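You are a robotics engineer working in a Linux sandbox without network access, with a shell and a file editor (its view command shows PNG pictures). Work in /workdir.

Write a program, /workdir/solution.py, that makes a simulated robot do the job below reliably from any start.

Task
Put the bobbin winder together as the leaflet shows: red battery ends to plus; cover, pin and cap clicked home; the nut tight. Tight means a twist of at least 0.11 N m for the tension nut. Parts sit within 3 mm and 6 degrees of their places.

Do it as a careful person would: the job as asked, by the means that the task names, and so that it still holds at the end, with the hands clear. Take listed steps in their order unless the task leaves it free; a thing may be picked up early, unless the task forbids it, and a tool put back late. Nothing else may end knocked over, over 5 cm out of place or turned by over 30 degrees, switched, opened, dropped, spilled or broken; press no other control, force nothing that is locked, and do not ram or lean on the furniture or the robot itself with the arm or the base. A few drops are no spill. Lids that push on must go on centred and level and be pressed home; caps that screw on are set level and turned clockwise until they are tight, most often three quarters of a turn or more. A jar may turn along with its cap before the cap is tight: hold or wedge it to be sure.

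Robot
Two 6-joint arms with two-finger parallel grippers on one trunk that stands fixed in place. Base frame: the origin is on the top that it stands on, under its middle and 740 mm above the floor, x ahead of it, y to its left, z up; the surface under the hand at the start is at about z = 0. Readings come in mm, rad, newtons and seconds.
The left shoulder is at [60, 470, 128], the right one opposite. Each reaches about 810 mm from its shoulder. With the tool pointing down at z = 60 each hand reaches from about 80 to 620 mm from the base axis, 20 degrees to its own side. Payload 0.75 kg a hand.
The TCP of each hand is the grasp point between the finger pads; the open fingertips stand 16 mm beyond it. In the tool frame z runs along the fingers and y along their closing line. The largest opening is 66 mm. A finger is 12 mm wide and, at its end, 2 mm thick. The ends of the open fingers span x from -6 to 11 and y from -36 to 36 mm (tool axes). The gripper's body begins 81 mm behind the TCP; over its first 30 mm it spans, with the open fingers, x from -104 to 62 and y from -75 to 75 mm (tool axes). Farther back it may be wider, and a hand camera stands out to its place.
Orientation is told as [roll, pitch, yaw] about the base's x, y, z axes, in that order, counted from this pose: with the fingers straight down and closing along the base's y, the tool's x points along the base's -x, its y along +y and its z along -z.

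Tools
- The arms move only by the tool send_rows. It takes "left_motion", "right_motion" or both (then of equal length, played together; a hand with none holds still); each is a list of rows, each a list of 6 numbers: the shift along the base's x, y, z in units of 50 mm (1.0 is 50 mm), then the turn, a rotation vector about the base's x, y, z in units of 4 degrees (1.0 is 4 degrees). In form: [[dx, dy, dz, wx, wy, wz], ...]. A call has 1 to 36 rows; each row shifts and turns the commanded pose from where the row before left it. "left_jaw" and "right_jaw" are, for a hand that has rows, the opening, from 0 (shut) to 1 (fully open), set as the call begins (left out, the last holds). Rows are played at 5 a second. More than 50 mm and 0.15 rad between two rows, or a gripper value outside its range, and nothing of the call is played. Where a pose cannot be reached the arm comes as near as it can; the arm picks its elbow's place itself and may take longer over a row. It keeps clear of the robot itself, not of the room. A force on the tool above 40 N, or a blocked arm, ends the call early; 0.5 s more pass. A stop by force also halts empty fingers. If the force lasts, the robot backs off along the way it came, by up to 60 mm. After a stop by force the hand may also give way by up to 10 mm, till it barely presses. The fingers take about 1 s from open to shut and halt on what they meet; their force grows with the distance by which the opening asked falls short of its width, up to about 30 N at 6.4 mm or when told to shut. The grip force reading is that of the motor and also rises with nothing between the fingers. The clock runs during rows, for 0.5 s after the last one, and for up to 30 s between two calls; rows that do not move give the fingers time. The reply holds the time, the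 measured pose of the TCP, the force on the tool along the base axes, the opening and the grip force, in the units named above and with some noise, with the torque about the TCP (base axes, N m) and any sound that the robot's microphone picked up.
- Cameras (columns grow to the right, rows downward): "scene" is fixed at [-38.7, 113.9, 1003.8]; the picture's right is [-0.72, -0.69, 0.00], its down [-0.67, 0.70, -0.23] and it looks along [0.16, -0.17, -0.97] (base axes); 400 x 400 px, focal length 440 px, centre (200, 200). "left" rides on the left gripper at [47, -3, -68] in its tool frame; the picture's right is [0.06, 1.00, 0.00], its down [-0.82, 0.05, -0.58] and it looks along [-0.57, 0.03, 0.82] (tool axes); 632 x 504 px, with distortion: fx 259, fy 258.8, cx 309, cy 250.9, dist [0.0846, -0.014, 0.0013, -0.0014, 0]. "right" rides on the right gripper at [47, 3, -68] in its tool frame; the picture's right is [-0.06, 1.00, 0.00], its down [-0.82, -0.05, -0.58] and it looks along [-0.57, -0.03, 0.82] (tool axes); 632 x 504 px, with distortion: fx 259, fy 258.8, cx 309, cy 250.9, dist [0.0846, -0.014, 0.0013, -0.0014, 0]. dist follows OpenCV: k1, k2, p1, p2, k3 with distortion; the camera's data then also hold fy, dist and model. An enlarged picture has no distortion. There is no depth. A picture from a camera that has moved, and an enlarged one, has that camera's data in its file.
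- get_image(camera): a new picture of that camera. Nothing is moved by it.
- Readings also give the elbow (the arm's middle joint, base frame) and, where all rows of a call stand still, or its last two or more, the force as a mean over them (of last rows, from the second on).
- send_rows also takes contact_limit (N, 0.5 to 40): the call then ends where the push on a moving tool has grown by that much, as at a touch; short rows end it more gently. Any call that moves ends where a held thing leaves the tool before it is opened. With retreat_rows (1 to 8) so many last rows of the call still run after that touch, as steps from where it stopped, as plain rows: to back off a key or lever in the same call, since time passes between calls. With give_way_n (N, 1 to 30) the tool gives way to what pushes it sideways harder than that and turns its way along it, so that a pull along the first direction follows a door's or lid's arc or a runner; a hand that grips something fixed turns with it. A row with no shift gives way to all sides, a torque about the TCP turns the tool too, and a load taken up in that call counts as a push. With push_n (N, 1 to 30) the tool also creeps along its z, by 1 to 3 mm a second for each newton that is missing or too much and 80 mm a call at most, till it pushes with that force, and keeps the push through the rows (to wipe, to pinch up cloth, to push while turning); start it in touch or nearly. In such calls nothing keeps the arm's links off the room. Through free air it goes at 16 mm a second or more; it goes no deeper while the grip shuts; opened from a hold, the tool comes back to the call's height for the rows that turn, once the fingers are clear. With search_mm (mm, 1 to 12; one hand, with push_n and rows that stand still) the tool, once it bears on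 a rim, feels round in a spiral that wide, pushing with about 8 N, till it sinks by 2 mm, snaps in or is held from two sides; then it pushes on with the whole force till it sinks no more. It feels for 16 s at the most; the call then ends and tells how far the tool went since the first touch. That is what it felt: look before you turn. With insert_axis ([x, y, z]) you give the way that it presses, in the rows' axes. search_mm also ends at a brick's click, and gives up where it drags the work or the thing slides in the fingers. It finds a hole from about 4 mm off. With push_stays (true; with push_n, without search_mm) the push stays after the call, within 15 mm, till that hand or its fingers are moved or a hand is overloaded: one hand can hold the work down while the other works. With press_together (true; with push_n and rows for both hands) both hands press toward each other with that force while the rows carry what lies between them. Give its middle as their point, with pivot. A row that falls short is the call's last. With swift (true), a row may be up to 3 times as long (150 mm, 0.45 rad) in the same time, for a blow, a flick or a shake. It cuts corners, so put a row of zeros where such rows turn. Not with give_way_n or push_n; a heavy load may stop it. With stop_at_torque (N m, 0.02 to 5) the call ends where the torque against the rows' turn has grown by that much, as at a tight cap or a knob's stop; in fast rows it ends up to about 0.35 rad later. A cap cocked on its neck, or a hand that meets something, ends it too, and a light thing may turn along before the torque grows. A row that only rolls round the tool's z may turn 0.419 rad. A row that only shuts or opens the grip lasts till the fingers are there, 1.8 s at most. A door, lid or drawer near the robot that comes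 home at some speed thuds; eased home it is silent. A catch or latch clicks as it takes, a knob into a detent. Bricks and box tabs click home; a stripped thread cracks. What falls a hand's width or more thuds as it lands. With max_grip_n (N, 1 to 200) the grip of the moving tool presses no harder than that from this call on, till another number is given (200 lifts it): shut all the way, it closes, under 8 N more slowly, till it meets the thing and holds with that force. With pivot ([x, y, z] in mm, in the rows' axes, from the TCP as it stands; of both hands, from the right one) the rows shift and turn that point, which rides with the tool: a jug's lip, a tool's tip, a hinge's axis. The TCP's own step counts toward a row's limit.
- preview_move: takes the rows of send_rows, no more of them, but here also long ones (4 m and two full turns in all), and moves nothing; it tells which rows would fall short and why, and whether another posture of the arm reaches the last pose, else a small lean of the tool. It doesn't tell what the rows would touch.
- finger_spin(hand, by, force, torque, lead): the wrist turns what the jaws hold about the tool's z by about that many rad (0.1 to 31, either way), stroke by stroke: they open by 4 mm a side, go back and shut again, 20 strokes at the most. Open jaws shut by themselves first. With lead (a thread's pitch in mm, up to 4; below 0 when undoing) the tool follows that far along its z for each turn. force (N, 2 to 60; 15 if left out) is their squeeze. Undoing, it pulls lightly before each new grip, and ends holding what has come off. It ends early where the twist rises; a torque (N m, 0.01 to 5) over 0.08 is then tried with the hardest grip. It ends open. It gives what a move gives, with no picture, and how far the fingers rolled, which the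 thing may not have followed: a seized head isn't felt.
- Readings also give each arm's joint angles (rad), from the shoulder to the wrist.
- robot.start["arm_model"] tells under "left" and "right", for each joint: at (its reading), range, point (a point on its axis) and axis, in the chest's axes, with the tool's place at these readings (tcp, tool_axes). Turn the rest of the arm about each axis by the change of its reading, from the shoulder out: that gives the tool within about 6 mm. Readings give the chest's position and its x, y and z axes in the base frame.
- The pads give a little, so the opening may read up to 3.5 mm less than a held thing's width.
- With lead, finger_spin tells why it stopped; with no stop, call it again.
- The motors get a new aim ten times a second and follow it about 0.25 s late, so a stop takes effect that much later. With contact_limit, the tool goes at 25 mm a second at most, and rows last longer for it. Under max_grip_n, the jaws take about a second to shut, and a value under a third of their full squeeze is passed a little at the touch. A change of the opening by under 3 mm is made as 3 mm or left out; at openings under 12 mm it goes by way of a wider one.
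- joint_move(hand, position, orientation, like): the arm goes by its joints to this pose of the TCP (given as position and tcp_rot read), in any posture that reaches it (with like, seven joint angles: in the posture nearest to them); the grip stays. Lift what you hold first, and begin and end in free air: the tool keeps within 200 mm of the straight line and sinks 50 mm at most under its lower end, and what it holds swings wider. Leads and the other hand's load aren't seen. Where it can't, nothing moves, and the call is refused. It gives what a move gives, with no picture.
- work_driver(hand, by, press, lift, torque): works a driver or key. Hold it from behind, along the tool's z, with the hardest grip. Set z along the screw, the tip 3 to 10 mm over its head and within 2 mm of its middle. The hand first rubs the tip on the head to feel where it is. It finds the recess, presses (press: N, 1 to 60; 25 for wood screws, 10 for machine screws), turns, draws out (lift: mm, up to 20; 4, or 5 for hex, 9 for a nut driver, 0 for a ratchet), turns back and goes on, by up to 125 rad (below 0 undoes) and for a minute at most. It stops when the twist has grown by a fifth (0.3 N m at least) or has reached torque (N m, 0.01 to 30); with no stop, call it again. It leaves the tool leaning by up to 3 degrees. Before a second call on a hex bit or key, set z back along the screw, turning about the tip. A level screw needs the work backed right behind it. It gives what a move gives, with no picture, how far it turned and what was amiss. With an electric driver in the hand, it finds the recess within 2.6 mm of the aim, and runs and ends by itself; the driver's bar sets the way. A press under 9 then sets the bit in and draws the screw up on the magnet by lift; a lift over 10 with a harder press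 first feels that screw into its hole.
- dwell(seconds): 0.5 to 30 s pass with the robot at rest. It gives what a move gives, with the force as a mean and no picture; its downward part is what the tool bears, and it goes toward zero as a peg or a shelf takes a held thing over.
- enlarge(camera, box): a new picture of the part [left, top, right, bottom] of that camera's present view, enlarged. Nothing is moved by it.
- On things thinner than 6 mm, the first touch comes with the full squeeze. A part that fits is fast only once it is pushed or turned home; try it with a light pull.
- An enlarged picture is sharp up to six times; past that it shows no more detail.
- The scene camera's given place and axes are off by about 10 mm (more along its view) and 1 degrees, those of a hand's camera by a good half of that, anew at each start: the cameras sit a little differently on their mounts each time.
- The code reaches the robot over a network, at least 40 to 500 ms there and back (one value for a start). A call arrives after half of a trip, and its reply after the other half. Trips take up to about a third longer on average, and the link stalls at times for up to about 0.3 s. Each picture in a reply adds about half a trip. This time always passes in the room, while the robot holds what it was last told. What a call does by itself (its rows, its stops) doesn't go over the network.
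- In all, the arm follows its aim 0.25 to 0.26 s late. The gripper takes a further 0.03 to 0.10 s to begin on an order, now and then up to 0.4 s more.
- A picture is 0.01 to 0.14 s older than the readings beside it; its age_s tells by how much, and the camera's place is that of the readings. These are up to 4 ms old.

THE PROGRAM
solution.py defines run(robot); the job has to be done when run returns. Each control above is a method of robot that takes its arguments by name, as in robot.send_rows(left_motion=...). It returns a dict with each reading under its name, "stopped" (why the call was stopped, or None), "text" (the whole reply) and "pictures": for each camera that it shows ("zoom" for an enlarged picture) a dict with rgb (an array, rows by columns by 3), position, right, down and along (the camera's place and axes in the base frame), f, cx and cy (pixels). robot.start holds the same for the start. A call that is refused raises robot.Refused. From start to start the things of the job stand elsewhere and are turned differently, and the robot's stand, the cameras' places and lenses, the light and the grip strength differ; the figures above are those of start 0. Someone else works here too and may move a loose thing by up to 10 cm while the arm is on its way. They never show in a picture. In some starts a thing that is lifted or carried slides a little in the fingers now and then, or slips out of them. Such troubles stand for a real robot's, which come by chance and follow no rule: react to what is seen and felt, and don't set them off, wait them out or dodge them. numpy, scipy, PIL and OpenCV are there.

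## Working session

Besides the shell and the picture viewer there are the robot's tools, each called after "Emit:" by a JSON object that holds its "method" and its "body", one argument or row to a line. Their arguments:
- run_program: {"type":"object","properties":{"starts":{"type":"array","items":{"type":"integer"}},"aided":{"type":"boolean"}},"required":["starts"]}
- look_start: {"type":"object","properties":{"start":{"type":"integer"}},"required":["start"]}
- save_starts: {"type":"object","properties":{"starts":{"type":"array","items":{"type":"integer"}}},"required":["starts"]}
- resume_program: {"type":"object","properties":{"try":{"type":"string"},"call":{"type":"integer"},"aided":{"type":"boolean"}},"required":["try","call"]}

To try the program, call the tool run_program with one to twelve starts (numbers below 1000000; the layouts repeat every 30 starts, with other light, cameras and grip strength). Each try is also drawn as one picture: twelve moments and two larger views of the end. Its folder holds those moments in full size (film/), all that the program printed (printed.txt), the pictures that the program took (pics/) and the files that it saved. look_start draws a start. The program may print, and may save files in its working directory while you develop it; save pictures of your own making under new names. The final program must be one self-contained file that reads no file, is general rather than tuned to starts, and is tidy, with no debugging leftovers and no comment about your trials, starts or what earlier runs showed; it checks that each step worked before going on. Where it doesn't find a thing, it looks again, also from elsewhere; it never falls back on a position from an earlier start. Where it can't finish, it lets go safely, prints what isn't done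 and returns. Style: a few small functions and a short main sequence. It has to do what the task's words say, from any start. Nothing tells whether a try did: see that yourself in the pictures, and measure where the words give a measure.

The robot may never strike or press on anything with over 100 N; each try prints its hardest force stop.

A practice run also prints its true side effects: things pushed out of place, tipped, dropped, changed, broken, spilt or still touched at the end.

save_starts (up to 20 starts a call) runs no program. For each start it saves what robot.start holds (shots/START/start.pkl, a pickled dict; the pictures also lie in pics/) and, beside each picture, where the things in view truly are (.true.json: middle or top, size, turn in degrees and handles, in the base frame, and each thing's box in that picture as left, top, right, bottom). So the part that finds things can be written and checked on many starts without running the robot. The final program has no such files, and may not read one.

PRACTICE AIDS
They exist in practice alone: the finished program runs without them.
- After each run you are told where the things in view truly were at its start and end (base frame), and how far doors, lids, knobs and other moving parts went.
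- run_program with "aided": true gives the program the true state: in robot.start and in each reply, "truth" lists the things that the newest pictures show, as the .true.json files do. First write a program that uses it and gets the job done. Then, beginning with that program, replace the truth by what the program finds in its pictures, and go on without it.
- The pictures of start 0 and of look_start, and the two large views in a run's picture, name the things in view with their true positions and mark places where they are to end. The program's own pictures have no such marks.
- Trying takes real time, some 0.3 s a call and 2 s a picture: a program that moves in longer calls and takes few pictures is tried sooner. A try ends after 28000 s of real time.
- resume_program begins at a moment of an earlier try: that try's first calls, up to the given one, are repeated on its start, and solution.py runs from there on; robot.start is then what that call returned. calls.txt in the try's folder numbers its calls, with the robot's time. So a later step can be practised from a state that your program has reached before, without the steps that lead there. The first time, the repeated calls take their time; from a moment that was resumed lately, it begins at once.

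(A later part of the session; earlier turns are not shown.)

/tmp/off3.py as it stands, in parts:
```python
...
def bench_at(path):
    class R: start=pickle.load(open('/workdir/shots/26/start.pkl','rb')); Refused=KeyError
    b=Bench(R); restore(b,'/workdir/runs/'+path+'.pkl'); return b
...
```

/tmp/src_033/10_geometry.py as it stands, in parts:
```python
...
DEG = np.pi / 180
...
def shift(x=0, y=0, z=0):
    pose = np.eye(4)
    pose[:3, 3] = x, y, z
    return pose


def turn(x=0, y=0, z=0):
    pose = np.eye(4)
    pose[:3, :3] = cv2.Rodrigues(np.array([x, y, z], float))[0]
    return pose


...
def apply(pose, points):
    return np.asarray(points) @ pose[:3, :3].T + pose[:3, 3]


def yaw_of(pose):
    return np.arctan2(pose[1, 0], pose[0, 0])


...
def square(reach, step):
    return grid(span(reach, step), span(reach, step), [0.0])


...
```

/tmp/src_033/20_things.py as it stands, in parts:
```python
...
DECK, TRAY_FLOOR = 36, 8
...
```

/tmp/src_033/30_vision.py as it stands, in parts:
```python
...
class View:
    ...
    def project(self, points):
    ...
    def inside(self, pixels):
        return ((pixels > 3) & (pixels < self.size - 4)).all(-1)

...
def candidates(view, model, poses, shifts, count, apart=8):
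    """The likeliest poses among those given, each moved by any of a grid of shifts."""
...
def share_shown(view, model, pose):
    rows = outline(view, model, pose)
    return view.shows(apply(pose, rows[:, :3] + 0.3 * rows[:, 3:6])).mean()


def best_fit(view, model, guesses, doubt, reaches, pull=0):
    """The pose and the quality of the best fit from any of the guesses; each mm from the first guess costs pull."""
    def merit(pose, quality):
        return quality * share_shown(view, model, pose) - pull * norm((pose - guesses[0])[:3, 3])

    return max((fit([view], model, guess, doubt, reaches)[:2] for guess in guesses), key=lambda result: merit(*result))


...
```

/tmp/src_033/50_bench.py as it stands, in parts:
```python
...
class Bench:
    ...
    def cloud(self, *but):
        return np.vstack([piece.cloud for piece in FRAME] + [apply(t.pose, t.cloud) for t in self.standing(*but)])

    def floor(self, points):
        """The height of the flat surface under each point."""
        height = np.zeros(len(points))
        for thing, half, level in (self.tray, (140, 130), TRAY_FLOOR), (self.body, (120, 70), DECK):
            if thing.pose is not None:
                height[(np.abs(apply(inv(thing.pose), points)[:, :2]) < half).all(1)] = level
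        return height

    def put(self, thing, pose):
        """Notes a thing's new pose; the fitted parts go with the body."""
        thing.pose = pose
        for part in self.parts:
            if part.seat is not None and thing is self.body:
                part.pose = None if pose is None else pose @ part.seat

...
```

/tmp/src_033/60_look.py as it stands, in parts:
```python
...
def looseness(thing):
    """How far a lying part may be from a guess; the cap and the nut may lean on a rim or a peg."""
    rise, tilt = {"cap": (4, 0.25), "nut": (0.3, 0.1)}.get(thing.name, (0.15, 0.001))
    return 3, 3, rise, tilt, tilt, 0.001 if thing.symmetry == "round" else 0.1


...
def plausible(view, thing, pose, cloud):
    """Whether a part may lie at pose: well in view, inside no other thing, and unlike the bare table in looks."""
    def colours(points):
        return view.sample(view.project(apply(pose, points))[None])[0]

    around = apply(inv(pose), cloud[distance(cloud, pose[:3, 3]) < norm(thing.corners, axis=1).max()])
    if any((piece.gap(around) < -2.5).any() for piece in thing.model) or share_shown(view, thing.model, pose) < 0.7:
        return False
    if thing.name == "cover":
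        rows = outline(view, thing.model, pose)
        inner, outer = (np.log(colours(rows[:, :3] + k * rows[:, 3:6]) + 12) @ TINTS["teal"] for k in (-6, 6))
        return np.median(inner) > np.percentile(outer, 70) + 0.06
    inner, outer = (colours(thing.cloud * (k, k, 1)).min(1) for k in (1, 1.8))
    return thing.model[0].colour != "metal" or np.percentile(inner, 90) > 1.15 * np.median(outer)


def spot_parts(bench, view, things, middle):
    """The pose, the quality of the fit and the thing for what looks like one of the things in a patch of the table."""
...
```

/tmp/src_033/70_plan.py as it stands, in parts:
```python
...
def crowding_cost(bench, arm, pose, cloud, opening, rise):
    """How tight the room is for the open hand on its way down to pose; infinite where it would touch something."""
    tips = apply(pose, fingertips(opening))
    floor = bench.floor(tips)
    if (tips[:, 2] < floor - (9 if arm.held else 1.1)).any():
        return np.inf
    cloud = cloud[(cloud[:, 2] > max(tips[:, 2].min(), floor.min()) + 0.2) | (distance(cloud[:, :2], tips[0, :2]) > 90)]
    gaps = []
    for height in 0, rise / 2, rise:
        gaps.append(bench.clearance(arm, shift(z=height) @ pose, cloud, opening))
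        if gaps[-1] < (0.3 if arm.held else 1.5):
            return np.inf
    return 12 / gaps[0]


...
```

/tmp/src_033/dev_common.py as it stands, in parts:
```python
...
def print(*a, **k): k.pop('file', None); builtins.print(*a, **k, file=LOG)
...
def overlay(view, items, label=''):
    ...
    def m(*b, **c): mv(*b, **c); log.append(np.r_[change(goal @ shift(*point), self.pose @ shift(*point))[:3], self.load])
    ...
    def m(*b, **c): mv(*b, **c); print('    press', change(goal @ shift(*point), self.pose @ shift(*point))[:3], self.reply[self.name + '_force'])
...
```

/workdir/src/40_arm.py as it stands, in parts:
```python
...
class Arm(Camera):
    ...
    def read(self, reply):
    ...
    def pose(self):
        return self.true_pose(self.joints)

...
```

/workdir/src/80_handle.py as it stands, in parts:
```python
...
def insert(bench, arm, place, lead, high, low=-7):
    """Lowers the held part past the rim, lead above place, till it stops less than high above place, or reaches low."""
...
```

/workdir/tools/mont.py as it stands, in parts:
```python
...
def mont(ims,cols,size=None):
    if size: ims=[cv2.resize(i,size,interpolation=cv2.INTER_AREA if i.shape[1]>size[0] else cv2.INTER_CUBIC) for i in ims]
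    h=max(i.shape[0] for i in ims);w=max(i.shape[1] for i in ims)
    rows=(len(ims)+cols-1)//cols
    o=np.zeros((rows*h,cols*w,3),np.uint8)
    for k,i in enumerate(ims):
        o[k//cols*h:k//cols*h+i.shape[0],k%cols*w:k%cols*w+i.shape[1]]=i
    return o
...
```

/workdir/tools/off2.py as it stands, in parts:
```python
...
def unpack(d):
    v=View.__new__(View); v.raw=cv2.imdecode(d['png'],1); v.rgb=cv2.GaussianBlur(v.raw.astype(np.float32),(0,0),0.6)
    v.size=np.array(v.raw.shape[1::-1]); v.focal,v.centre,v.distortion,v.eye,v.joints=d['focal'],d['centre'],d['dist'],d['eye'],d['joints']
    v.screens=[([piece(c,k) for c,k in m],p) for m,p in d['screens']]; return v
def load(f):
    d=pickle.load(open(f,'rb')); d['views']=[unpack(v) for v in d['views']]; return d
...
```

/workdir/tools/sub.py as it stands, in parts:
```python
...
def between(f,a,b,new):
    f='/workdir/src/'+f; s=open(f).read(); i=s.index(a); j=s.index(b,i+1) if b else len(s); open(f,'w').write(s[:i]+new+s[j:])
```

```bash
cd /workdir/runs/036_start96; ls | head -5; ls film; grep -n "second disc" log.txt | head -40; cat printed.txt | head -40
```

```text
calls.txt
f001.jpg
f001.pkl
f002.jpg
f002.pkl
00_0s.png
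01_59s.png
02_109s.png
03_231s.png
04_382s.png
05_580s.png
06_798s.png
07_984s.png
08_1211s.png
09_1507s.png
10_1719s.png
11_1997s.png
27:  [023] measure s second disc q=0.62 s=1.0 at (311.6,-149.5,16) tilt 0.0 d=(0.2,0.2,0,0,0,0)
35:search_small scene [('first battery', [250.0, -112.0, 8.0]), ('second battery', [195.0, -114.0, 8.0]), ('cover', [212.0, -271.0, 8.0]), ('pin', [383.0, -298.0, 8.0]), ('rest', [378.0, -162.0, 15.0]), ('spool', [381.0, -15.0, -0.0]), ('cap', [465.0, -324.0, 8.0]), ('first disc', [310.0, -99.0, 16.0]), ('second disc', [312.0, -150.0, 16.0]), ('spring', [279.0, -239.0, 8.0]), ('nut', [316.0, -249.0, 8.0]), ('bobbin', [318.0, -300.0, 14.0])] t=102 cpu=71 call=88
203:-- advance second disc call 632 t=953
204:take relay right second disc 1.6 lean 0 t=953 cpu=129
205:  [080] measure r second disc q=0.93 s=1.0 at (312.2,-148.1,16.1) tilt 0.0 d=(-1.5,0.7,0.1,0,0,0)
208:-- advance second disc call 643 t=977
210:  [081] measure_held r second disc q=0.89 s=0.9 at (337.3,-0.3,40) tilt 0.4 d=(-0.4,-0.2,0.8,0,0,0)
213:-- advance second disc call 652 t=992
214:take fit left second disc 1.9 lean 0 t=992 cpu=131
215:  [082] measure l second disc q=0.81 s=1.0 at (335.3,2.2,-0.1) tilt 0.0 d=(-2.9,2.4,-0.1,0,0,0)
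218:-- advance second disc call 664 t=1013
222:SETBACK the second disc has slipped out
223:Trying again: the second disc has slipped out.
224:  [083] measure s second disc q=0.18 s=1.0 at (313.4,-149,16) tilt 0.0 d=(-0.3,2,0,0,0,0)
225:search_small scene [('second disc', None)] t=1030 cpu=136 call=692
226:  [084] measure r second disc q=0.19 s=1.0 at (308.9,-154.8,16) tilt 0.0 d=(5.4,-2.8,0,0,0,0)
227:search_small right [('second disc', None)] t=1041 cpu=138 call=711
228:search_small right [('second disc', None)] t=1050 cpu=140 call=721
229:search_small right [('second disc', None)] t=1063 cpu=141 call=731
230:  [085] measure r second disc q=0.09 s=1.0 at (311.1,-150.4,16) tilt 0.0 d=(1.1,-0.3,0,0,0,0)
231:search_small right [('second disc', None)] t=1070 cpu=143 call=745
232:  [086] measure l second disc q=0.12 s=0.9 at (310.5,-151.6,16) tilt 0.0 d=(2.2,-1,0,0,0,0)
233:search_small left [('second disc', None)] t=1083 cpu=146 call=769
234:  [087] measure l second disc q=0.10 s=0.7 at (311.2,-148.7,16) tilt 0.0 d=(-0.6,-0.2,0,0,0,0)
235:search_small left [('second disc', None)] t=1093 cpu=148 call=781
236:search_small left [('second disc', None)] t=1101 cpu=149 call=791
237:search_small left [('second disc', None)] t=1114 cpu=150 call=799
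238:  [088] measure s second disc q=0.15 s=1.0 at (313.3,-148.9,16) tilt 0.0 d=(-0.3,2,0,0,0,0)
239:search_small scene [('second disc', None)] t=1118 cpu=153 call=822
240:-- advance second disc call 822 t=1118
241:SETBACK not found: second disc
242:Trying again: not found: second disc.
243:  [089] measure s second disc q=0.17 s=1.0 at (313.4,-148.9,16) tilt 0.0 d=(-0.3,2,0,0,0,0)
248:search_small scene [('second disc', None), ('spring', [279.0, -239.0, 8.0]), ('nut', [316.0, -249.0, 8.0]), ('bobbin', [318.0, -300.0, 14.0])] t=1118 cpu=161 call=847
249:  [094] measure r second disc q=0.15 s=1.0 at (309.1,-154.9,16) tilt 0.0 d=(5.4,-2.6,0,0,0,0)
250:search_small right [('second disc', None)] t=1140 cpu=164 call=866
251:search_small right [('second disc', None)] t=1150 cpu=166 call=877
252:search_small right [('second disc', None)] t=1162 cpu=167 call=885
253:  [095] measure r second disc q=0.11 s=1.0 at (305.9,-150.8,16) tilt 0.0 d=(1.3,-5.5,0,0,0,0)
254:search_small right [('second disc', None)] t=1168 cpu=169 call=899
635s c399 the rest has slipped out
1022s c668 the second disc has slipped out
1118s c822 not found: second disc
1350s c1157 the second disc is not where it was
1991s c1901 the second disc could not be fitted
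```

```bash
cd /workdir/runs/036_start96; sed -n 213,224p log.txt; sed -n 655,700p calls.txt | cut -c1-200; grep -n "second disc\|SETBACK" log.txt | sed -n 40,200p | cut -c1-160 | grep -v search_small | grep -v "q=0.[012]"; ls ..; ls | grep -v "^[fts][0-9]"
```

```text
-- advance second disc call 652 t=992
take fit left second disc 1.9 lean 0 t=992 cpu=131
  [082] measure l second disc q=0.81 s=1.0 at (335.3,2.2,-0.1) tilt 0.0 d=(-2.9,2.4,-0.1,0,0,0)
    lower l (0.4,0.7,10.8|3) (-0.1,0.6,2.3|2) (-0.2,0.4,0.7|7)
    width 24.1 25 22.3
-- advance second disc call 664 t=1013
    ! l 1018 665 ['stopped in row 14 (left hand): the held thing left the tool; the commanded pose is now the measured one']
SETBACK the left arm was stopped
Trying again: the left arm was stopped.
SETBACK the second disc has slipped out
Trying again: the second disc has slipped out.
  [083] measure s second disc q=0.18 s=1.0 at (313.4,-149,16) tilt 0.0 d=(-0.3,2,0,0,0,0)
655 1001.8 s send_rows
656 1002.6 s joint_move
657 1002.7 s enlarge
658 1003.9 s send_rows
659 1005.5 s send_rows
660 1006.9 s send_rows
661 1008.5 s send_rows
662 1009.3 s send_rows
663 1011.1 s send_rows
664 1013.3 s send_rows
665 1017.5 s send_rows
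666 1018.9 s send_rows
667 1020.9 s send_rows
668 1021.9 s send_rows
669 1025.1 s send_rows
670 1028.9 s send_rows
671 1029.7 s joint_move
672 1029.8 s enlarge
673 1030.1 s enlarge
674 1030.3 s enlarge
675 1030.6 s enlarge
676 1030.8 s enlarge
677 1031.1 s enlarge
678 1031.3 s enlarge
679 1031.8 s enlarge
680 1032.3 s enlarge
681 1032.8 s enlarge
682 1033.1 s enlarge
683 1033.4 s enlarge
684 1033.7 s enlarge
685 1034.0 s enlarge
686 1034.4 s enlarge
687 1034.7 s enlarge
688 1035.2 s enlarge
689 1035.5 s enlarge
690 1035.7 s enlarge
691 1036.0 s enlarge
692 1036.2 s enlarge
693 1040.4 s send_rows
694 1041.2 s joint_move
695 1041.3 s enlarge
696 1041.6 s enlarge
697 1041.8 s enlarge
698 1042.1 s enlarge
699 1042.3 s enlarge
700 1042.6 s enlarge
262:-- advance second disc call 977 t=1216
263:SETBACK not found: second disc
264:Trying again: not found: second disc.
284:-- advance second disc call 1124 t=1317
285:SETBACK not found: second disc
286:Trying again: not found: second disc.
293:  [112] measure r second disc q=0.50 s=0.4 at (310.3,-155.3,16) tilt 0.0 d=(5.9,-1.4,0,0,0,0)
295:-- advance second disc call 1154 t=1344
296:take fit left second disc 11.4 lean 30 t=1344 cpu=215
298:SETBACK the second disc is not where it was
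299:Trying again: the second disc is not where it was.
322:-- advance second disc call 1316 t=1501
323:SETBACK not found: second disc
324:Trying again: not found: second disc.
331:  [125] measure r second disc q=0.44 s=1.0 at (281.6,61.9,36) tilt 0.0 d=(-0.3,0.4,0,0,0,0)
338:  [129] measure r second disc q=0.54 s=1.0 at (282.3,42.2,35.9) tilt 0.0 d=(0.3,0.1,-0.1,0,0,0)
345:-- advance second disc call 1392 t=1592
346:take fit left second disc 10.4 lean 0 t=1592 cpu=292
348:SETBACK the second disc is not where it was
349:Trying again: the second disc is not where it was.
357:  [138] measure r second disc q=0.32 s=0.8 at (241.1,176.1,36) tilt 0.0 d=(2,0.5,0,0,0,0)
369:-- advance second disc call 1556 t=1713
370:SETBACK not found: second disc
371:Trying again: not found: second disc.
381:  [148] measure r second disc q=0.37 s=0.6 at (244.1,177,36) tilt 0.0 d=(3.3,4.2,0,0,0,0)
396:-- advance second disc call 1726 t=1835
397:SETBACK not found: second disc
398:Trying again: not found: second disc.
425:-- advance second disc call 1901 t=1991
426:SETBACK not found: second disc
427:Trying again: not found: second disc.
428:SETBACK the second disc could not be fitted
429:Stopped: the second disc could not be fitted. Not fitted: second disc, spring, nut, bobbin
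003_start5
004_start8
005_start7
006_start26
007_start26
008_start24
009_start10
009_start17
009_start23
010_start0
010_start1
011_start0
012_start6
013_start6
014_start14
014_start6
015_start14
016_start8
017_start6
018_start17
019_start17
020_start17
021_start17
021_start5
022_start5
023_start17
023_start2
023_start28
023_start6
024_start10
024_start17
024_start5
024_start6
025_start0
025_start10
025_start13
025_start14
025_start17
025_start22
025_start5
025_start6
025_start7
025_start9
026_start0
026_start10
026_start17
026_start5
026_start6
026_start7
027_start10
027_start12
027_start14
027_start17
027_start19
027_start2
027_start21
027_start3
027_start5
027_start7
028_start30
028_start31
028_start32
028_start33
028_start34
028_start35
028_start36
028_start37
028_start38
028_start39
028_start40
028_start41
029_start42
029_start43
029_start44
029_start45
030_start46
030_start47
030_start48
030_start49
030_start50
030_start51
030_start52
030_start53
030_start54
030_start55
030_start56
030_start57
031_start116
031_start58
031_start59
031_start60
031_start61
031_start72
031_start73
031_start74
031_start76
031_start80
031_start85
031_start86
032_start106
032_start62
032_start63
032_start64
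032_start65
032_start66
032_start67
032_start68
032_start69
032_start70
032_start71
032_start75
033_start102
033_start103
033_start77
033_start78
033_start79
033_start81
033_start82
033_start83
033_start84
033_start87
033_start89
033_start90
034_start77
035_start77
036_start100
036_start101
036_start104
036_start91
036_start92
036_start93
036_start94
036_start95
036_start96
036_start97
036_start98
036_start99
calls.txt
film
film.png
log.txt
pics
printed.txt
solution.py
```

View /workdir/runs/036_start96/film/08_1211s.png

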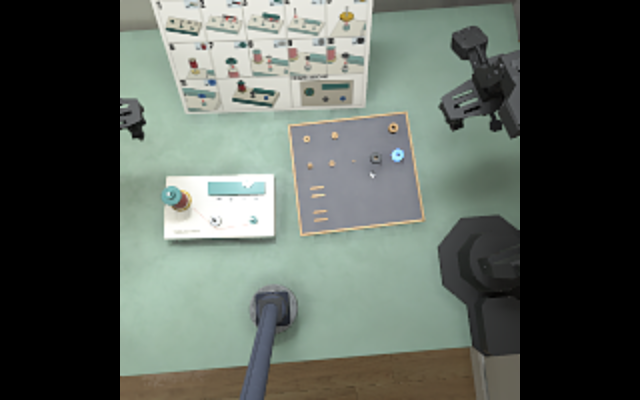

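```bash
cd /workdir; cat tools/off2.py tools/off3.py; echo ------; cat /tmp/p9.py; echo -----; cat /tmp/p7.py; ls runs/036_start96/t*.pkl | wc -l; ls runs/036_start96/s*.pkl
```

```text
"""offline helpers: loads the core source and saved fits"""
import glob,pickle,sys,numpy as np,cv2
src=''.join(open(f).read() for f in sorted(glob.glob('/workdir/src/[0-9]*.py')))
exec(src,globals())
np.set_printoptions(precision=2,suppress=True,linewidth=200)
TH=make_things(); _P={}
def piece(c,k):
    key=(c,k.tobytes())
    if key not in _P: _P[key]=Piece(c,k)
    return _P[key]
def unpack(d):
    v=View.__new__(View); v.raw=cv2.imdecode(d['png'],1); v.rgb=cv2.GaussianBlur(v.raw.astype(np.float32),(0,0),0.6)
    v.size=np.array(v.raw.shape[1::-1]); v.focal,v.centre,v.distortion,v.eye,v.joints=d['focal'],d['centre'],d['dist'],d['eye'],d['joints']
    v.screens=[([piece(c,k) for c,k in m],p) for m,p in d['screens']]; return v
def load(f):
    d=pickle.load(open(f,'rb')); d['views']=[unpack(v) for v in d['views']]; return d
def overlay(view,items,label='',hide=True):
    im=np.ascontiguousarray(view.raw[...,::-1]).copy(); im=(255*(im/255.)**.8).astype(np.uint8)
    for model,pose,col in items:
        rows=outline(view,model,pose,5); P=apply(pose,rows[:,:3]); ok=view.shows(P) if hide else view.inside(view.project(P))
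        for u in view.project(P[ok]): cv2.circle(im,tuple(np.round(u*8).astype(int)),6,col,-1,cv2.LINE_AA,3)
    cv2.putText(im,label,(5,18),0,.55,(0,255,255),1,cv2.LINE_AA); return im
sys.path.insert(0,'/workdir/tools'); from mont import mont
exec(open('/workdir/tools/off2.py').read())
import time
def restore(bench, path):
    s = pickle.load(open(path, 'rb')); bench.scene.plain.eye = s['eye']; vars(bench).update(s['extra'])
    for n, (p, seat) in s['things'].items(): bench.things[n].pose, bench.things[n].seat = p, seat
    for a, v in zip((bench.left, bench.right), s['arms']):
        a.errors, a.mount, a.told_mount, a.aim, a.joints, h, a.grip, a.tries = v; a.held = h and bench.things[h]
def bench_at(path):
    class R: start=pickle.load(open('/workdir/shots/26/start.pkl','rb')); Refused=KeyError
    b=Bench(R); restore(b,'/workdir/runs/'+path+'.pkl'); return b
def show(th,p):
    if p is None or p.approach is None: return None
    T=th.pose@p.approach; return p.arm.name,round(p.cost,1),T[:3,3].round(),T[:3,2],round(p.opening),p.arm.solve(T)
------
exec(open('/workdir/tools/off3.py').read())
b=bench_at('031_start86/s0438')
def spot2(bench, view, things, middle):
    cloud = bench.cloud()
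    for thing in things:
        shifts = square(93, 1.5 if thing.width < 13 else 3)
        shifts[:, 2] = bench.floor(middle + shifts)
        guesses = candidates(view, thing.model, [shift(*middle) @ pose for pose in attitudes(thing)], shifts, 12)
        for guess in itertools.islice((guess for guess in guesses if plausible(view, thing, guess, cloud)), 4):
            pose, quality = best_fit(view, thing.model, [guess, *candidates(view, thing.model, [guess], square(10, 1), 1)], looseness(thing), (5, 3, 2))
            if plausible(view, thing, pose, cloud):
                yield pose, quality, thing
tot=np.zeros((2,3),int); t0=time.time()
for run in sorted(glob.glob('/workdir/runs/03[12]_start*')):
    ss=sorted(glob.glob(run+'/s0*.pkl'))
    if not ss: continue
    s=pickle.load(open(ss[0],'rb'))['things']
    for f in sorted(glob.glob(run+'/t*.pkl'))[:40]:
        d=pickle.load(open(f,'rb'))
        if d['around'] is None: continue
        mid=d['around'].mean(0)*(1,1,0); marks=dict(d['marks'])
        lost=[n for n in SEATS if marks[n] is None and s[n][0] is not None and np.abs(s[n][0][:2,3]-mid[:2]).max()<92]
        if not lost: continue
        v=unpack(d['view'])
        for k,p in d['marks']: b.things[k].pose=p
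        for n in lost:
            if share_shown(v,TH[n].model,s[n][0])<.7: continue
            r=[]
            for k,fn in enumerate((spot_parts,spot2)):
                fo=list(fn(b,v,[b.things[n]],mid)); good=[q for p,q,t in fo if norm((p-s[n][0])[:2,3])<5]; 
                bad=[q for p,q,t in fo if min(norm((p-s[m][0])[:2,3]) for m in s if s[m][0] is not None and m.split()[-1]==n.split()[-1])>=5]
                r.append((round(max(good,default=0),2),round(max(bad,default=0),2))); tot[k]+=(1,r[-1][0]>.45,r[-1][1]>.5)
            if abs(r[0][0]-r[1][0])>.08 or r[1][0]<.45 or r[1][1]-r[0][1]>.1: print(f[-20:],d['cam'],n,np.array(r).ravel())
print(tot,time.time()-t0)
-----
exec(open('/workdir/tools/off3.py').read())
b=bench_at('031_start86/s0438'); ims=[]
for run,name,pos,yaw in (('032_start71','nut',(251,-204,8),0),):
    th=b.things[name]; P=shift(*pos)@turn(z=yaw*DEG); seen=set()
    for f in sorted(glob.glob(f'/workdir/runs/{run}/t*.pkl')):
        d=pickle.load(open(f,'rb'))
        if d['around'] is None or dict(d['marks'])[name] is not None: continue
        mid=d['around'].mean(0)
        if np.abs(mid[:2]-pos[:2]).max()>93: continue
        v=unpack(d['view']); key=tuple(v.eye[:3,3].round(-1))
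        if key in seen or not v.inside(v.project(P[:3,3])): continue
        seen.add(key)
        for k,p in d['marks']: b.things[k].pose=p
        p,q,_=fit([v],th.model,P,looseness(th),(8,5,3,2))
        found=[(pp[:2,3].round().tolist(),round(float(qq),2)) for pp,qq,t in spot_parts(b,v,[th],mid*(1,1,0))]
        print(f[-8:-4],d['cam'],'q',round(q,2),p[:3,3],'shown',round(share_shown(v,th.model,p),2),'plaus',plausible(v,th,p,b.cloud()),found)
        ims.append(cv2.resize(overlay(v,[(th.model,p,(255,0,255))],f[-8:-4]),(380,320)))
cv2.imwrite('/tmp/m.png',mont(ims[:12],4))
966
runs/036_start96/s0088.pkl
runs/036_start96/s0100.pkl
runs/036_start96/s0122.pkl
runs/036_start96/s0130.pkl
runs/036_start96/s0157.pkl
runs/036_start96/s0168.pkl
runs/036_start96/s0177.pkl
runs/036_start96/s0188.pkl
runs/036_start96/s0280.pkl
runs/036_start96/s0291.pkl
runs/036_start96/s0319.pkl
runs/036_start96/s0333.pkl
runs/036_start96/s0361.pkl
runs/036_start96/s0373.pkl
runs/036_start96/s0384.pkl
runs/036_start96/s0395.pkl
runs/036_start96/s0426.pkl
runs/036_start96/s0436.pkl
runs/036_start96/s0477.pkl
runs/036_start96/s0487.pkl
runs/036_start96/s0519.pkl
runs/036_start96/s0531.pkl
runs/036_start96/s0542.pkl
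runs/036_start96/s0554.pkl
runs/036_start96/s0588.pkl
runs/036_start96/s0597.pkl
runs/036_start96/s0632.pkl
runs/036_start96/s0643.pkl
runs/036_start96/s0652.pkl
runs/036_start96/s0664.pkl
runs/036_start96/s0822.pkl
runs/036_start96/s0977.pkl
runs/036_start96/s1124.pkl
runs/036_start96/s1154.pkl
runs/036_start96/s1316.pkl
runs/036_start96/s1392.pkl
runs/036_start96/s1556.pkl
runs/036_start96/s1726.pkl
runs/036_start96/s1901.pkl
```

```bash
cd /workdir; cp -r src /tmp/src_036; cat > /tmp/e1.py <<'EOF'
import sys; sys.path.insert(0,'/workdir/tools'); from sub import *
between('50_bench.py','    def floor(self, points):','    def put(self',
'''    def floor(self, points):
        """The height of the flat surface under each point."""
        height, cover = np.zeros(len(points)), self.things["cover"]
        surfaces = [(self.tray, (140, 130), TRAY_FLOOR), (self.body, (120, 70), DECK)]
        surfaces += [(cover, (61.5, 14.3), DECK + cover.height)] * (cover.seat is not None)
        for thing, half, level in surfaces:
            if thing.pose is not None:
                height[(np.abs(apply(inv(thing.pose), points)[:, :2]) < half).all(1)] = level
        return height

''')
EOF
python /tmp/e1.py; cat > /tmp/p10.py <<'EOF'
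exec(open('/workdir/tools/off3.py').read())
b=bench_at('036_start96/s0822'); ims=[]
for run,name,pos,yaw in (('036_start96','second disc',(271,37,55),0),):
    th=b.things[name]; P=shift(*pos)@turn(z=yaw*DEG); seen=set()
    for f in sorted(glob.glob(f'/workdir/runs/{run}/t*.pkl'))[:420]:
        d=pickle.load(open(f,'rb'))
        if d['around'] is None or dict(d['marks'])[name] is not None or dict(d['marks'])['body'] is None: continue
        mid=d['around'].mean(0)
        if np.abs(mid[:2]-pos[:2]).max()>93: continue
        v=unpack(d['view']); key=tuple(v.eye[:3,3].round(-1))
        if key in seen or not v.inside(v.project(P[:3,3])): continue
        seen.add(key)
        for k,p in d['marks']: b.things[k].pose=p
        p,q=best_fit(v,th.model,[P,*candidates(v,th.model,[P],square(12,1),3)],looseness(th),(8,5,3,2))
        found=[(pp[:3,3].round().tolist(),round(float(qq),2)) for pp,qq,t in spot_parts(b,v,[th],mid*(1,1,0))]
        print(f[-8:-4],d['cam'],'q',round(q,2),p[:3,3],'on cover',(inv(b.things['cover'].pose)@p)[:3,3],'shown',round(share_shown(v,th.model,p),2),'plaus',plausible(v,th,p,b.cloud()),found)
        ims.append(cv2.resize(overlay(v,[(th.model,p,(255,0,255))],f[-8:-4]),(480,400)))
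cv2.imwrite('/tmp/m.png',mont(ims[:9],3))
EOF
time python /tmp/p10.py
```

```text
t051 scene q 0.83 [273.77  38.04  55.  ] on cover [25.84 12.88 18.02] shown 1.0 plaus True [([293.0, 210.0, 36.0], 0.26)]
t069 right q 0.68 [275.38  40.43  54.99] on cover [23.36 14.34 18.04] shown 0.9 plaus False []
t095 right q 0.87 [275.03  37.65  55.  ] on cover [26.15 14.16 18.02] shown 1.0 plaus True [([275.0, 38.0, 55.0], 0.87), ([287.0, 35.0, 36.0], 0.19)]
t112 left q 0.75 [272.05  39.27  55.  ] on cover [24.71 11.09 18.01] shown 0.93 plaus True [([272.0, 39.0, 55.0], 0.73)]
t192 right q 0.67 [275.25  40.32  54.99] on cover [23.47 14.22 18.04] shown 0.88 plaus False []
t208 right q 0.8 [275.39  39.94  55.  ] on cover [23.85 14.38 18.05] shown 0.95 plaus True [([275.0, 40.0, 55.0], 0.8)]
t217 right q 0.91 [274.87  38.02  55.  ] on cover [25.8  13.98 18.02] shown 1.0 plaus True [([275.0, 38.0, 55.0], 0.91), ([285.0, 27.0, 36.0], 0.24)]
t234 left q 0.9 [272.52  38.84  55.  ] on cover [25.12 11.58 18.02] shown 0.93 plaus False []
t261 left q 0.87 [273.03  39.08  55.  ] on cover [24.84 12.08 18.02] shown 1.0 plaus True [([273.0, 39.0, 55.0], 0.87)]
t313 right q 0 [271.  37.  55.] on cover [27.04 10.18 17.99] shown 0.0 plaus False []
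t352 left q 0.88 [271.41  39.45  55.  ] on cover [24.58 10.44 18.01] shown 0.93 plaus True [([271.0, 39.0, 55.0], 0.88)]
t364 left q 0.56 [273.14  39.82  54.99] on cover [24.1  12.15 18.02] shown 1.0 plaus True [([273.0, 40.0, 55.0], 0.56), ([283.0, 39.0, 36.0], 0.14)]
real	0m5.913s
user	0m5.863s
sys	0m0.212s
```

View /tmp/m.png

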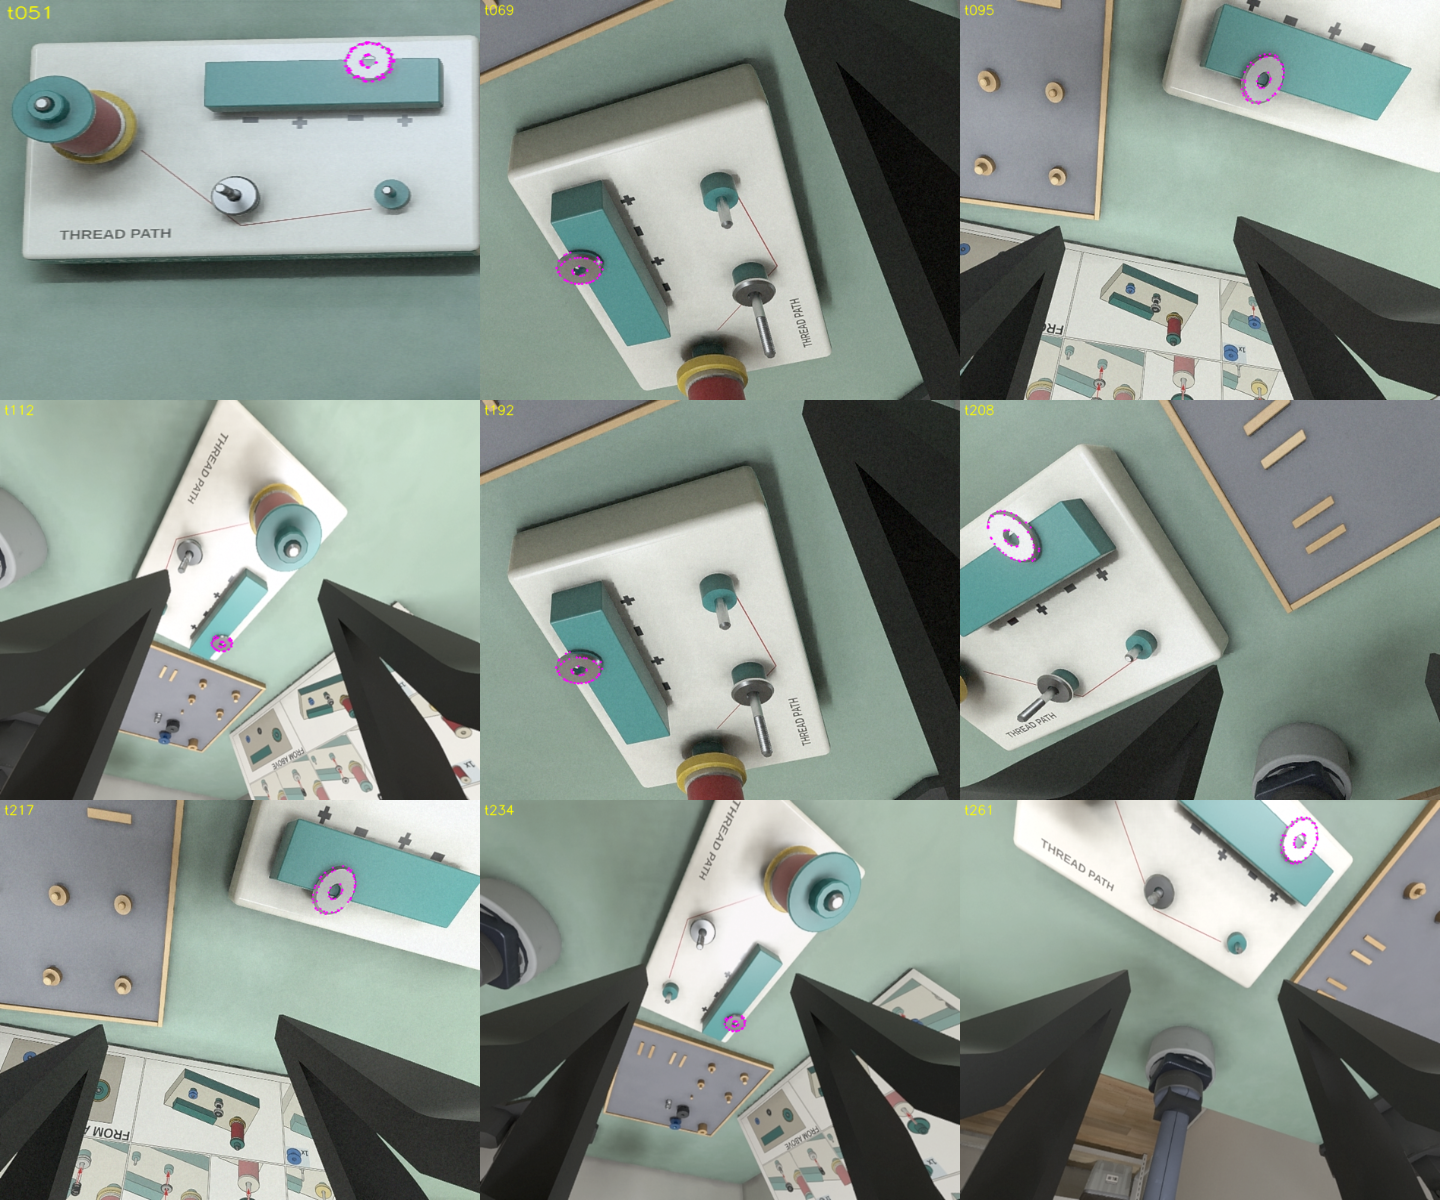

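```bash
cd /workdir; cat > /tmp/e2.py <<'EOF'
import sys; sys.path.insert(0,'/workdir/tools'); from sub import *
sub('50_bench.py','(cover, (61.5, 14.3), DECK + cover.height)','(cover, (64, 17), DECK + cover.height)')
sub('60_look.py','''    return thing.model[0].colour != "metal" or np.percentile(inner, 90) > 1.15 * np.median(outer)''',
'''    shines = np.percentile(inner, 90) > 1.15 * np.median(outer)
    return shines or thing.model[0].colour != "metal" or pose[2, 3] > DECK - 2''')
sub('70_plan.py','''    if (tips[:, 2] < floor - (9 if arm.held else 1.1)).any():
        return np.inf
''','''    astride = floor.max() < bench.floor(tips.mean(0)[None])[0]
    if astride or (tips[:, 2] < floor - (9 if arm.held else 1.1)).any():
        return np.inf
''')
EOF
python /tmp/e2.py; python /tmp/p10.py | cut -c1-200; head -30 runs/036_start98/log.txt | cut -c1-220; ls runs/036_start98/pics | head; cat runs/036_start98/printed.txt
```

```text
t051 scene q 0.83 [273.77  38.04  55.  ] on cover [25.84 12.88 18.02] shown 1.0 plaus True [([293.0, 210.0, 36.0], 0.26), ([274.0, 38.0, 55.0], 0.82)]
t069 right q 0.68 [275.38  40.43  54.99] on cover [23.36 14.34 18.04] shown 0.9 plaus True []
t095 right q 0.87 [275.03  37.65  55.  ] on cover [26.15 14.16 18.02] shown 1.0 plaus True [([275.0, 38.0, 55.0], 0.87), ([275.0, 38.0, 55.0], 0.87), ([270.0, 111.0, 55.0], 0.21)]
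t112 left q 0.75 [272.05  39.27  55.  ] on cover [24.71 11.09 18.01] shown 0.93 plaus True [([272.0, 39.0, 55.0], 0.73), ([169.0, 86.0, 36.0], 0.26), ([254.0, 124.0, 55.0], 0.36)]
t192 right q 0.67 [275.25  40.32  54.99] on cover [23.47 14.22 18.04] shown 0.88 plaus True [([275.0, 40.0, 55.0], 0.68)]
t208 right q 0.8 [275.39  39.94  55.  ] on cover [23.85 14.38 18.05] shown 0.95 plaus True [([275.0, 40.0, 55.0], 0.8), ([178.0, 174.0, 36.0], 0.42)]
t217 right q 0.91 [274.87  38.02  55.  ] on cover [25.8  13.98 18.02] shown 1.0 plaus True [([275.0, 38.0, 55.0], 0.91), ([275.0, 38.0, 55.0], 0.91), ([285.0, 27.0, 36.0], 0.24)]
t234 left q 0.9 [272.52  38.84  55.  ] on cover [25.12 11.58 18.02] shown 0.93 plaus True [([273.0, 39.0, 55.0], 0.88), ([251.0, 120.0, 55.0], 0.23)]
t261 left q 0.87 [273.03  39.08  55.  ] on cover [24.84 12.08 18.02] shown 1.0 plaus True [([273.0, 39.0, 55.0], 0.87), ([251.0, 37.0, 55.0], 0.16), ([239.0, 68.0, 36.0], 0.19)]
t313 right q 0 [271.  37.  55.] on cover [27.04 10.18 17.99] shown 0.0 plaus False []
t352 left q 0.88 [271.41  39.45  55.  ] on cover [24.58 10.44 18.01] shown 0.93 plaus True [([271.0, 39.0, 55.0], 0.88)]
t364 left q 0.56 [273.14  39.82  54.99] on cover [24.1  12.15 18.02] shown 1.0 plaus True [([273.0, 40.0, 55.0], 0.56), ([243.0, 160.0, 36.0], 0.16)]
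  [001] calibrate_camera r  q=0.96 s=1.0 at (3.9,-8.5,1.5) tilt 0.4 d=(-0.1,0.5,-0.5,-0.1,-0.4,0)
  [002] calibrate_camera l  q=0.96 s=1.0 at (8,0.7,-6.8) tilt 1.1 d=(0,-0.3,-0.8,0.2,-1.1,0.5)
search_large scene [('body', None), ('tray', [239.0, -196.0, 0.0]), ('leaflet', [536.0, -43.0, 0.0])] t=15 cpu=9 call=11
search_large right [('body', [218.0, 197.0, 0.0])] t=30 cpu=15 call=14
  [003] sight l body q=0.91 s=0.4 at (198.4,223.3,1.6) tilt 4.5 d=(0,0,0,0,0,0)
  [004] sight l body q=0.93 s=0.7 at (217,190.4,1.8) tilt 3.3 d=(0,0,0,0,0,0)
  [005] sight l body q=0.91 s=0.8 at (194.9,198,-0.3) tilt 0.3 d=(0,0,0,0,0,0)
  [006] sight l body q=0.91 s=0.8 at (196,199.5,0) tilt 0.4 d=(0,0,0,0,0,0)
  [007] sight l body q=0.92 s=0.8 at (196.9,199.5,0) tilt 0.2 d=(0,0,0,0,0,0)
  [008] sight l tray q=0.95 s=0.3 at (197,-146.5,-3) tilt 0.3 d=(0,0,0,0,0,0)
  [009] sight r tray q=0.76 s=0.5 at (194.7,-148.2,-0.5) tilt 2.4 d=(-0.1,-0.1,0,0.1,0,0)
  [010] sight r tray q=0.80 s=0.5 at (229.6,-182.9,0.3) tilt 4.5 d=(0,0,0,0,0,0)
  [011] sight r tray q=0.81 s=0.5 at (231.9,-170.8,1.7) tilt 0.1 d=(0,0,0,0,0,0)
  [012] sight r tray q=0.82 s=0.6 at (201.8,-142.6,0.2) tilt 0.1 d=(0,0,0,0,0,0)
  [013] sight r tray q=0.80 s=0.4 at (202.6,-142.6,0.3) tilt 0.2 d=(-0.1,-0.1,0,0,-0.1,0)
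  [014] sight r tray q=0.79 s=0.5 at (203,-142.7,-0.2) tilt 0.2 d=(0,0,0.1,0,0.1,0)
calibrate_arms (np.True_, np.float64(2.6)) t=139 cpu=24 call=56
  [015] calibrate_scene s  q=0.67 s=0.8 at (228.3,-176.2,4.9) tilt 1.2 d=(-4.7,-11.9,4.9,0.7,-1,0.8)
search_large scene [('body', None), ('leaflet', None)] t=139 cpu=30 call=58
search_large right [('body', None), ('leaflet', None)] t=152 cpu=37 call=61
search_large right [('body', None), ('leaflet', None)] t=165 cpu=43 call=64
search_large right [('body', None), ('leaflet', None)] t=183 cpu=50 call=68
search_large right [('body', None), ('leaflet', None)] t=195 cpu=56 call=71
search_large left [('body', None), ('leaflet', None)] t=213 cpu=63 call=76
search_large left [('body', None), ('leaflet', [495.0, 125.0, 0.0])] t=226 cpu=69 call=79
search_large left [('body', None)] t=239 cpu=75 call=82
search_large left [('body', None)] t=254 cpu=79 call=85
search_large scene [('body', None)] t=263 cpu=83 call=88
survey  t=263 cpu=83 call=88
search_large scene [('body', None)] t=263 cpu=88 call=89
000_left.json
000_left.png
000_right.json
000_right.png
000_scene.json
000_scene.png
005_right.json
005_right.png
006_zoom.json
006_zoom.png
748s c333 the spool has moved
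1118s c518 the cap is not where it was
1289s c580 not found: body
1630s c762 the nut has moved
1854s c858 the bobbin has moved
```

```bash
cd /workdir; cat > /tmp/p11.py <<'EOF'
exec(open('/workdir/tools/off3.py').read())
ims=[]
for f in sorted(glob.glob('/workdir/runs/036_start98/t*.pkl'))[:40]:
    d=pickle.load(open(f,'rb'))
    if d['around'] is not None: continue
    v=unpack(d['view']); print(f[-8:],d['cam'],v.eye[:3,3],[(k,p[:3,3].round().tolist(),round(yaw_of(p)/DEG)) for k,p in d['marks'] if p is not None])
    ims.append(cv2.resize(overlay(v,[],f[-8:-4]+d['cam']),(480,400)))
cv2.imwrite('/tmp/m.png',mont(ims[:12],4))
EOF
python /tmp/p11.py
```

```text
t001.pkl scene [-270.4  779.2  342.3] []
t002.pkl right [ 179.22 -189.82  250.27] [('tray', [239.0, -196.0, 0.0], -89), ('leaflet', [536.0, -43.0, 0.0], -82)]
t003.pkl scene [-252.56  826.38  360.09] [('tray', [202.0, -143.0, 0.0], -90)]
t004.pkl right [ 178.47 -189.38  250.32] [('tray', [202.0, -143.0, 0.0], -90)]
t005.pkl right [ 208.35 -137.75  251.15] [('tray', [202.0, -143.0, 0.0], -90)]
t006.pkl right [ 357.26 -280.9   246.85] [('tray', [202.0, -143.0, 0.0], -90)]
t007.pkl right [300.92 -23.92 250.45] [('tray', [202.0, -143.0, 0.0], -90)]
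t008.pkl left [205.26 207.01 243.07] [('tray', [202.0, -143.0, 0.0], -90)]
t009.pkl left [306.14  29.95 243.05] [('tray', [202.0, -143.0, 0.0], -90)]
t010.pkl left [205.14 128.89 243.03] [('tray', [202.0, -143.0, 0.0], -90), ('leaflet', [495.0, 125.0, 0.0], -92)]
t011.pkl left [356.81 278.4  243.83] [('tray', [202.0, -143.0, 0.0], -90), ('leaflet', [495.0, 125.0, 0.0], -92)]
t012.pkl scene [-252.56  826.38  360.09] [('tray', [202.0, -143.0, 0.0], -90), ('leaflet', [495.0, 125.0, 0.0], -92)]
t013.pkl scene [-252.56  826.38  360.09] [('tray', [202.0, -143.0, 0.0], -90), ('leaflet', [495.0, 125.0, 0.0], -92)]
t014.pkl right [ 178.78 -189.89  250.33] [('tray', [202.0, -143.0, 0.0], -90), ('leaflet', [495.0, 125.0, 0.0], -92)]
```

View /tmp/m.png

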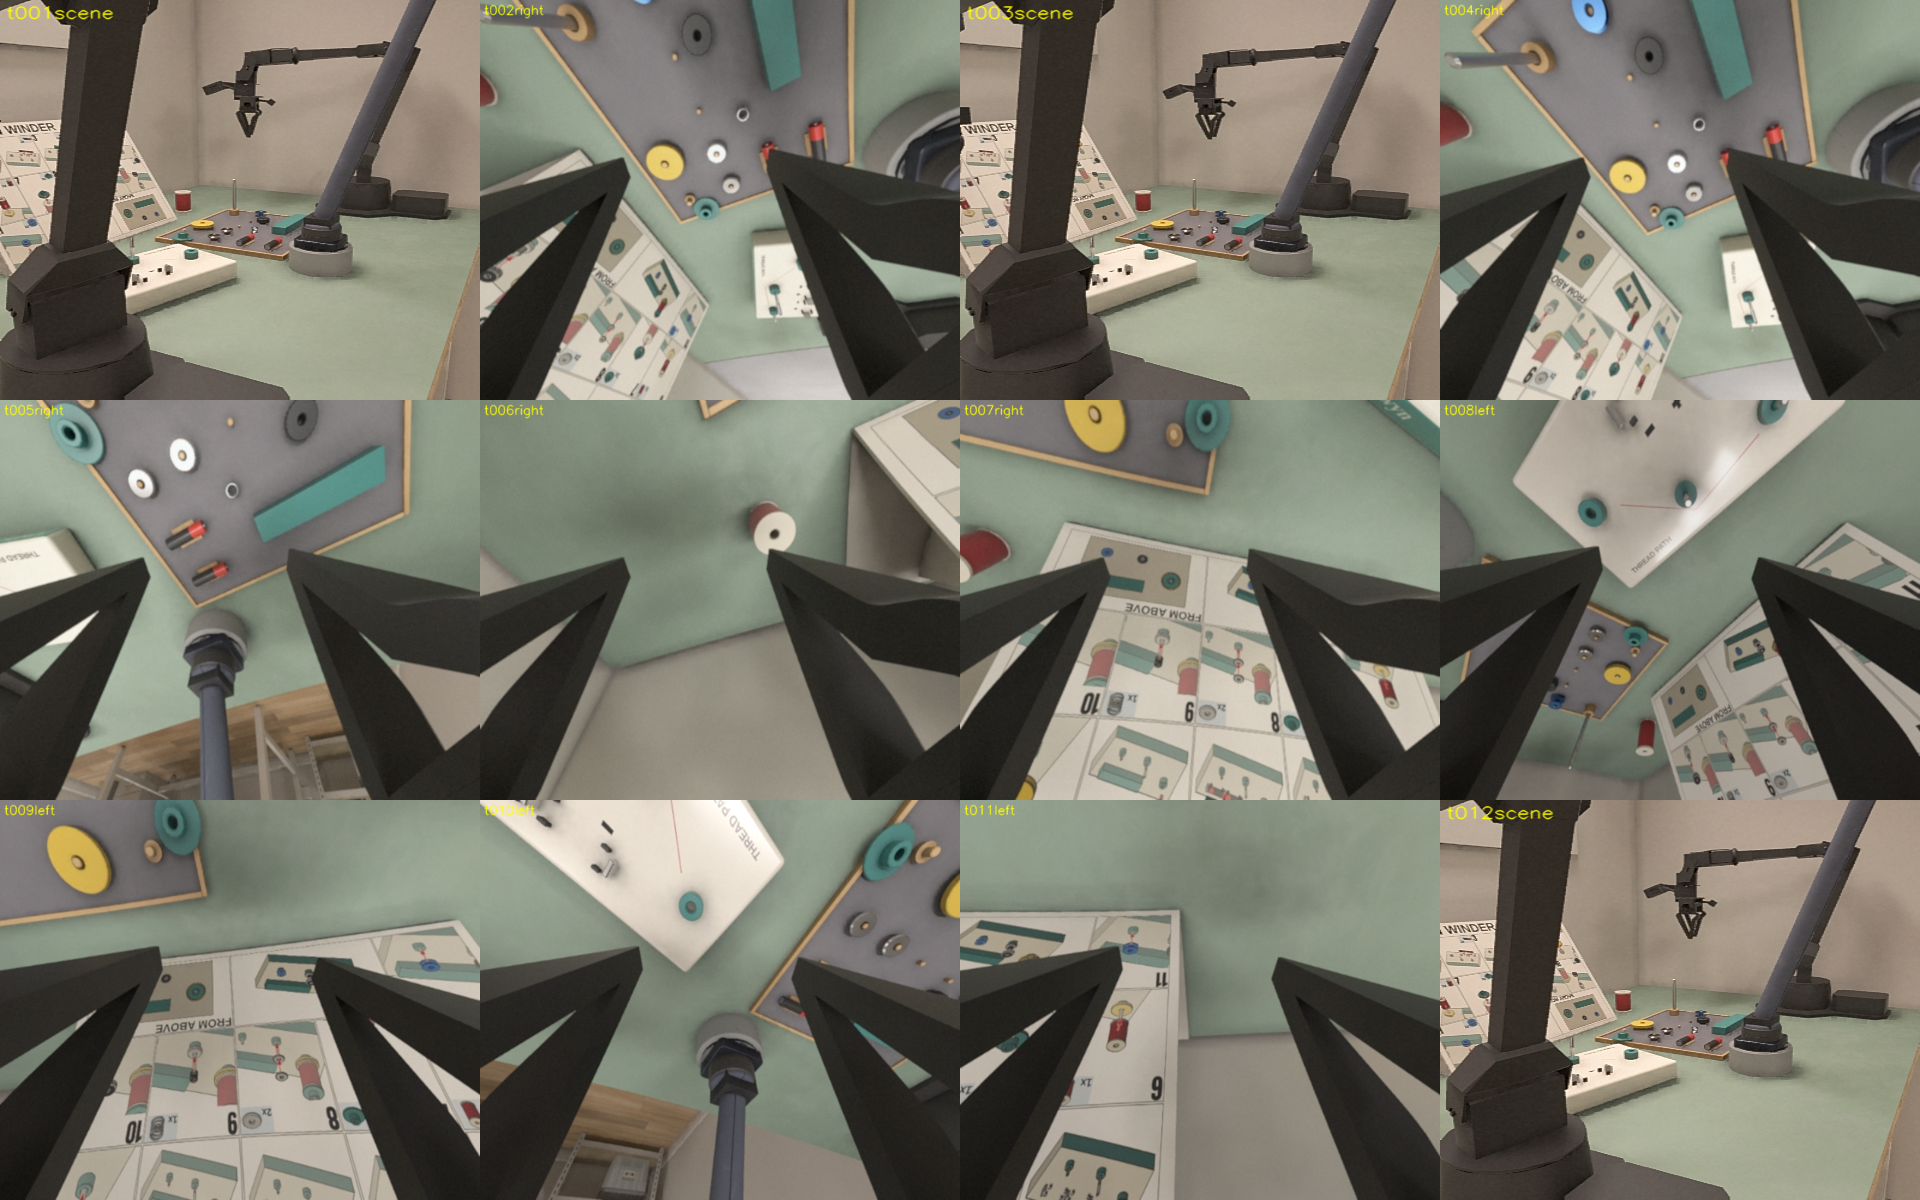

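```bash
cd /workdir; for r in runs/03[01236]_start*; do python - "$r" <<'EOF'
import sys,json,re
r=sys.argv[1]
j=json.load(open(r+'/pics/000_scene.json'))
L=[l for l in open(r+'/log.txt') if l.startswith('search_large')]
hand=sum(not l.startswith('search_large scene') for l in L)
sc=[l for l in L if l.startswith('search_large scene')]
print(r[5:],[round(x) for x in j['position']],'scene',len(sc),'fails',sum('None' in l for l in sc),'hand',hand)
EOF
done | awk '{ if ($NF>0 || $(NF-2)>0) print; else n++ } END {print n, "clean"}'; python - <<'EOF'
import glob,json,numpy as np
P=np.array([json.load(open(f))['position'] for f in glob.glob('/workdir/runs/03[01236]_start*/pics/000_scene.json')])
print(len(P)); print(P[np.argsort(P[:,2])].round().astype(int)[:24].tolist())
EOF
```

```text
031_start85 [-94, 31, 1113] scene 2 fails 1 hand 5
032_start62 [-494, 928, 493] scene 2 fails 2 hand 2
033_start79 [-25, -88, 972] scene 2 fails 1 hand 1
036_start96 [47, -98, 1016] scene 7 fails 5 hand 13
036_start98 [-270, 779, 342] scene 7 fails 7 hand 19
55 clean
60
[[-270, 779, 342], [-195, 643, 385], [-494, 928, 493], [-245, 540, 564], [-219, 544, 585], [-326, 348, 710], [-109, -372, 789], [-331, 552, 812], [-564, 779, 820], [-179, 493, 822], [-139, 398, 887], [-86, -206, 910], [-65, -55, 920], [-130, -41, 933], [-116, 64, 936], [-44, 125, 942], [-46, 236, 949], [-66, 163, 950], [-79, -89, 955], [-57, 167, 960], [-83, -247, 963], [67, 52, 964], [-30, 124, 966], [-23, 142, 966]]
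```

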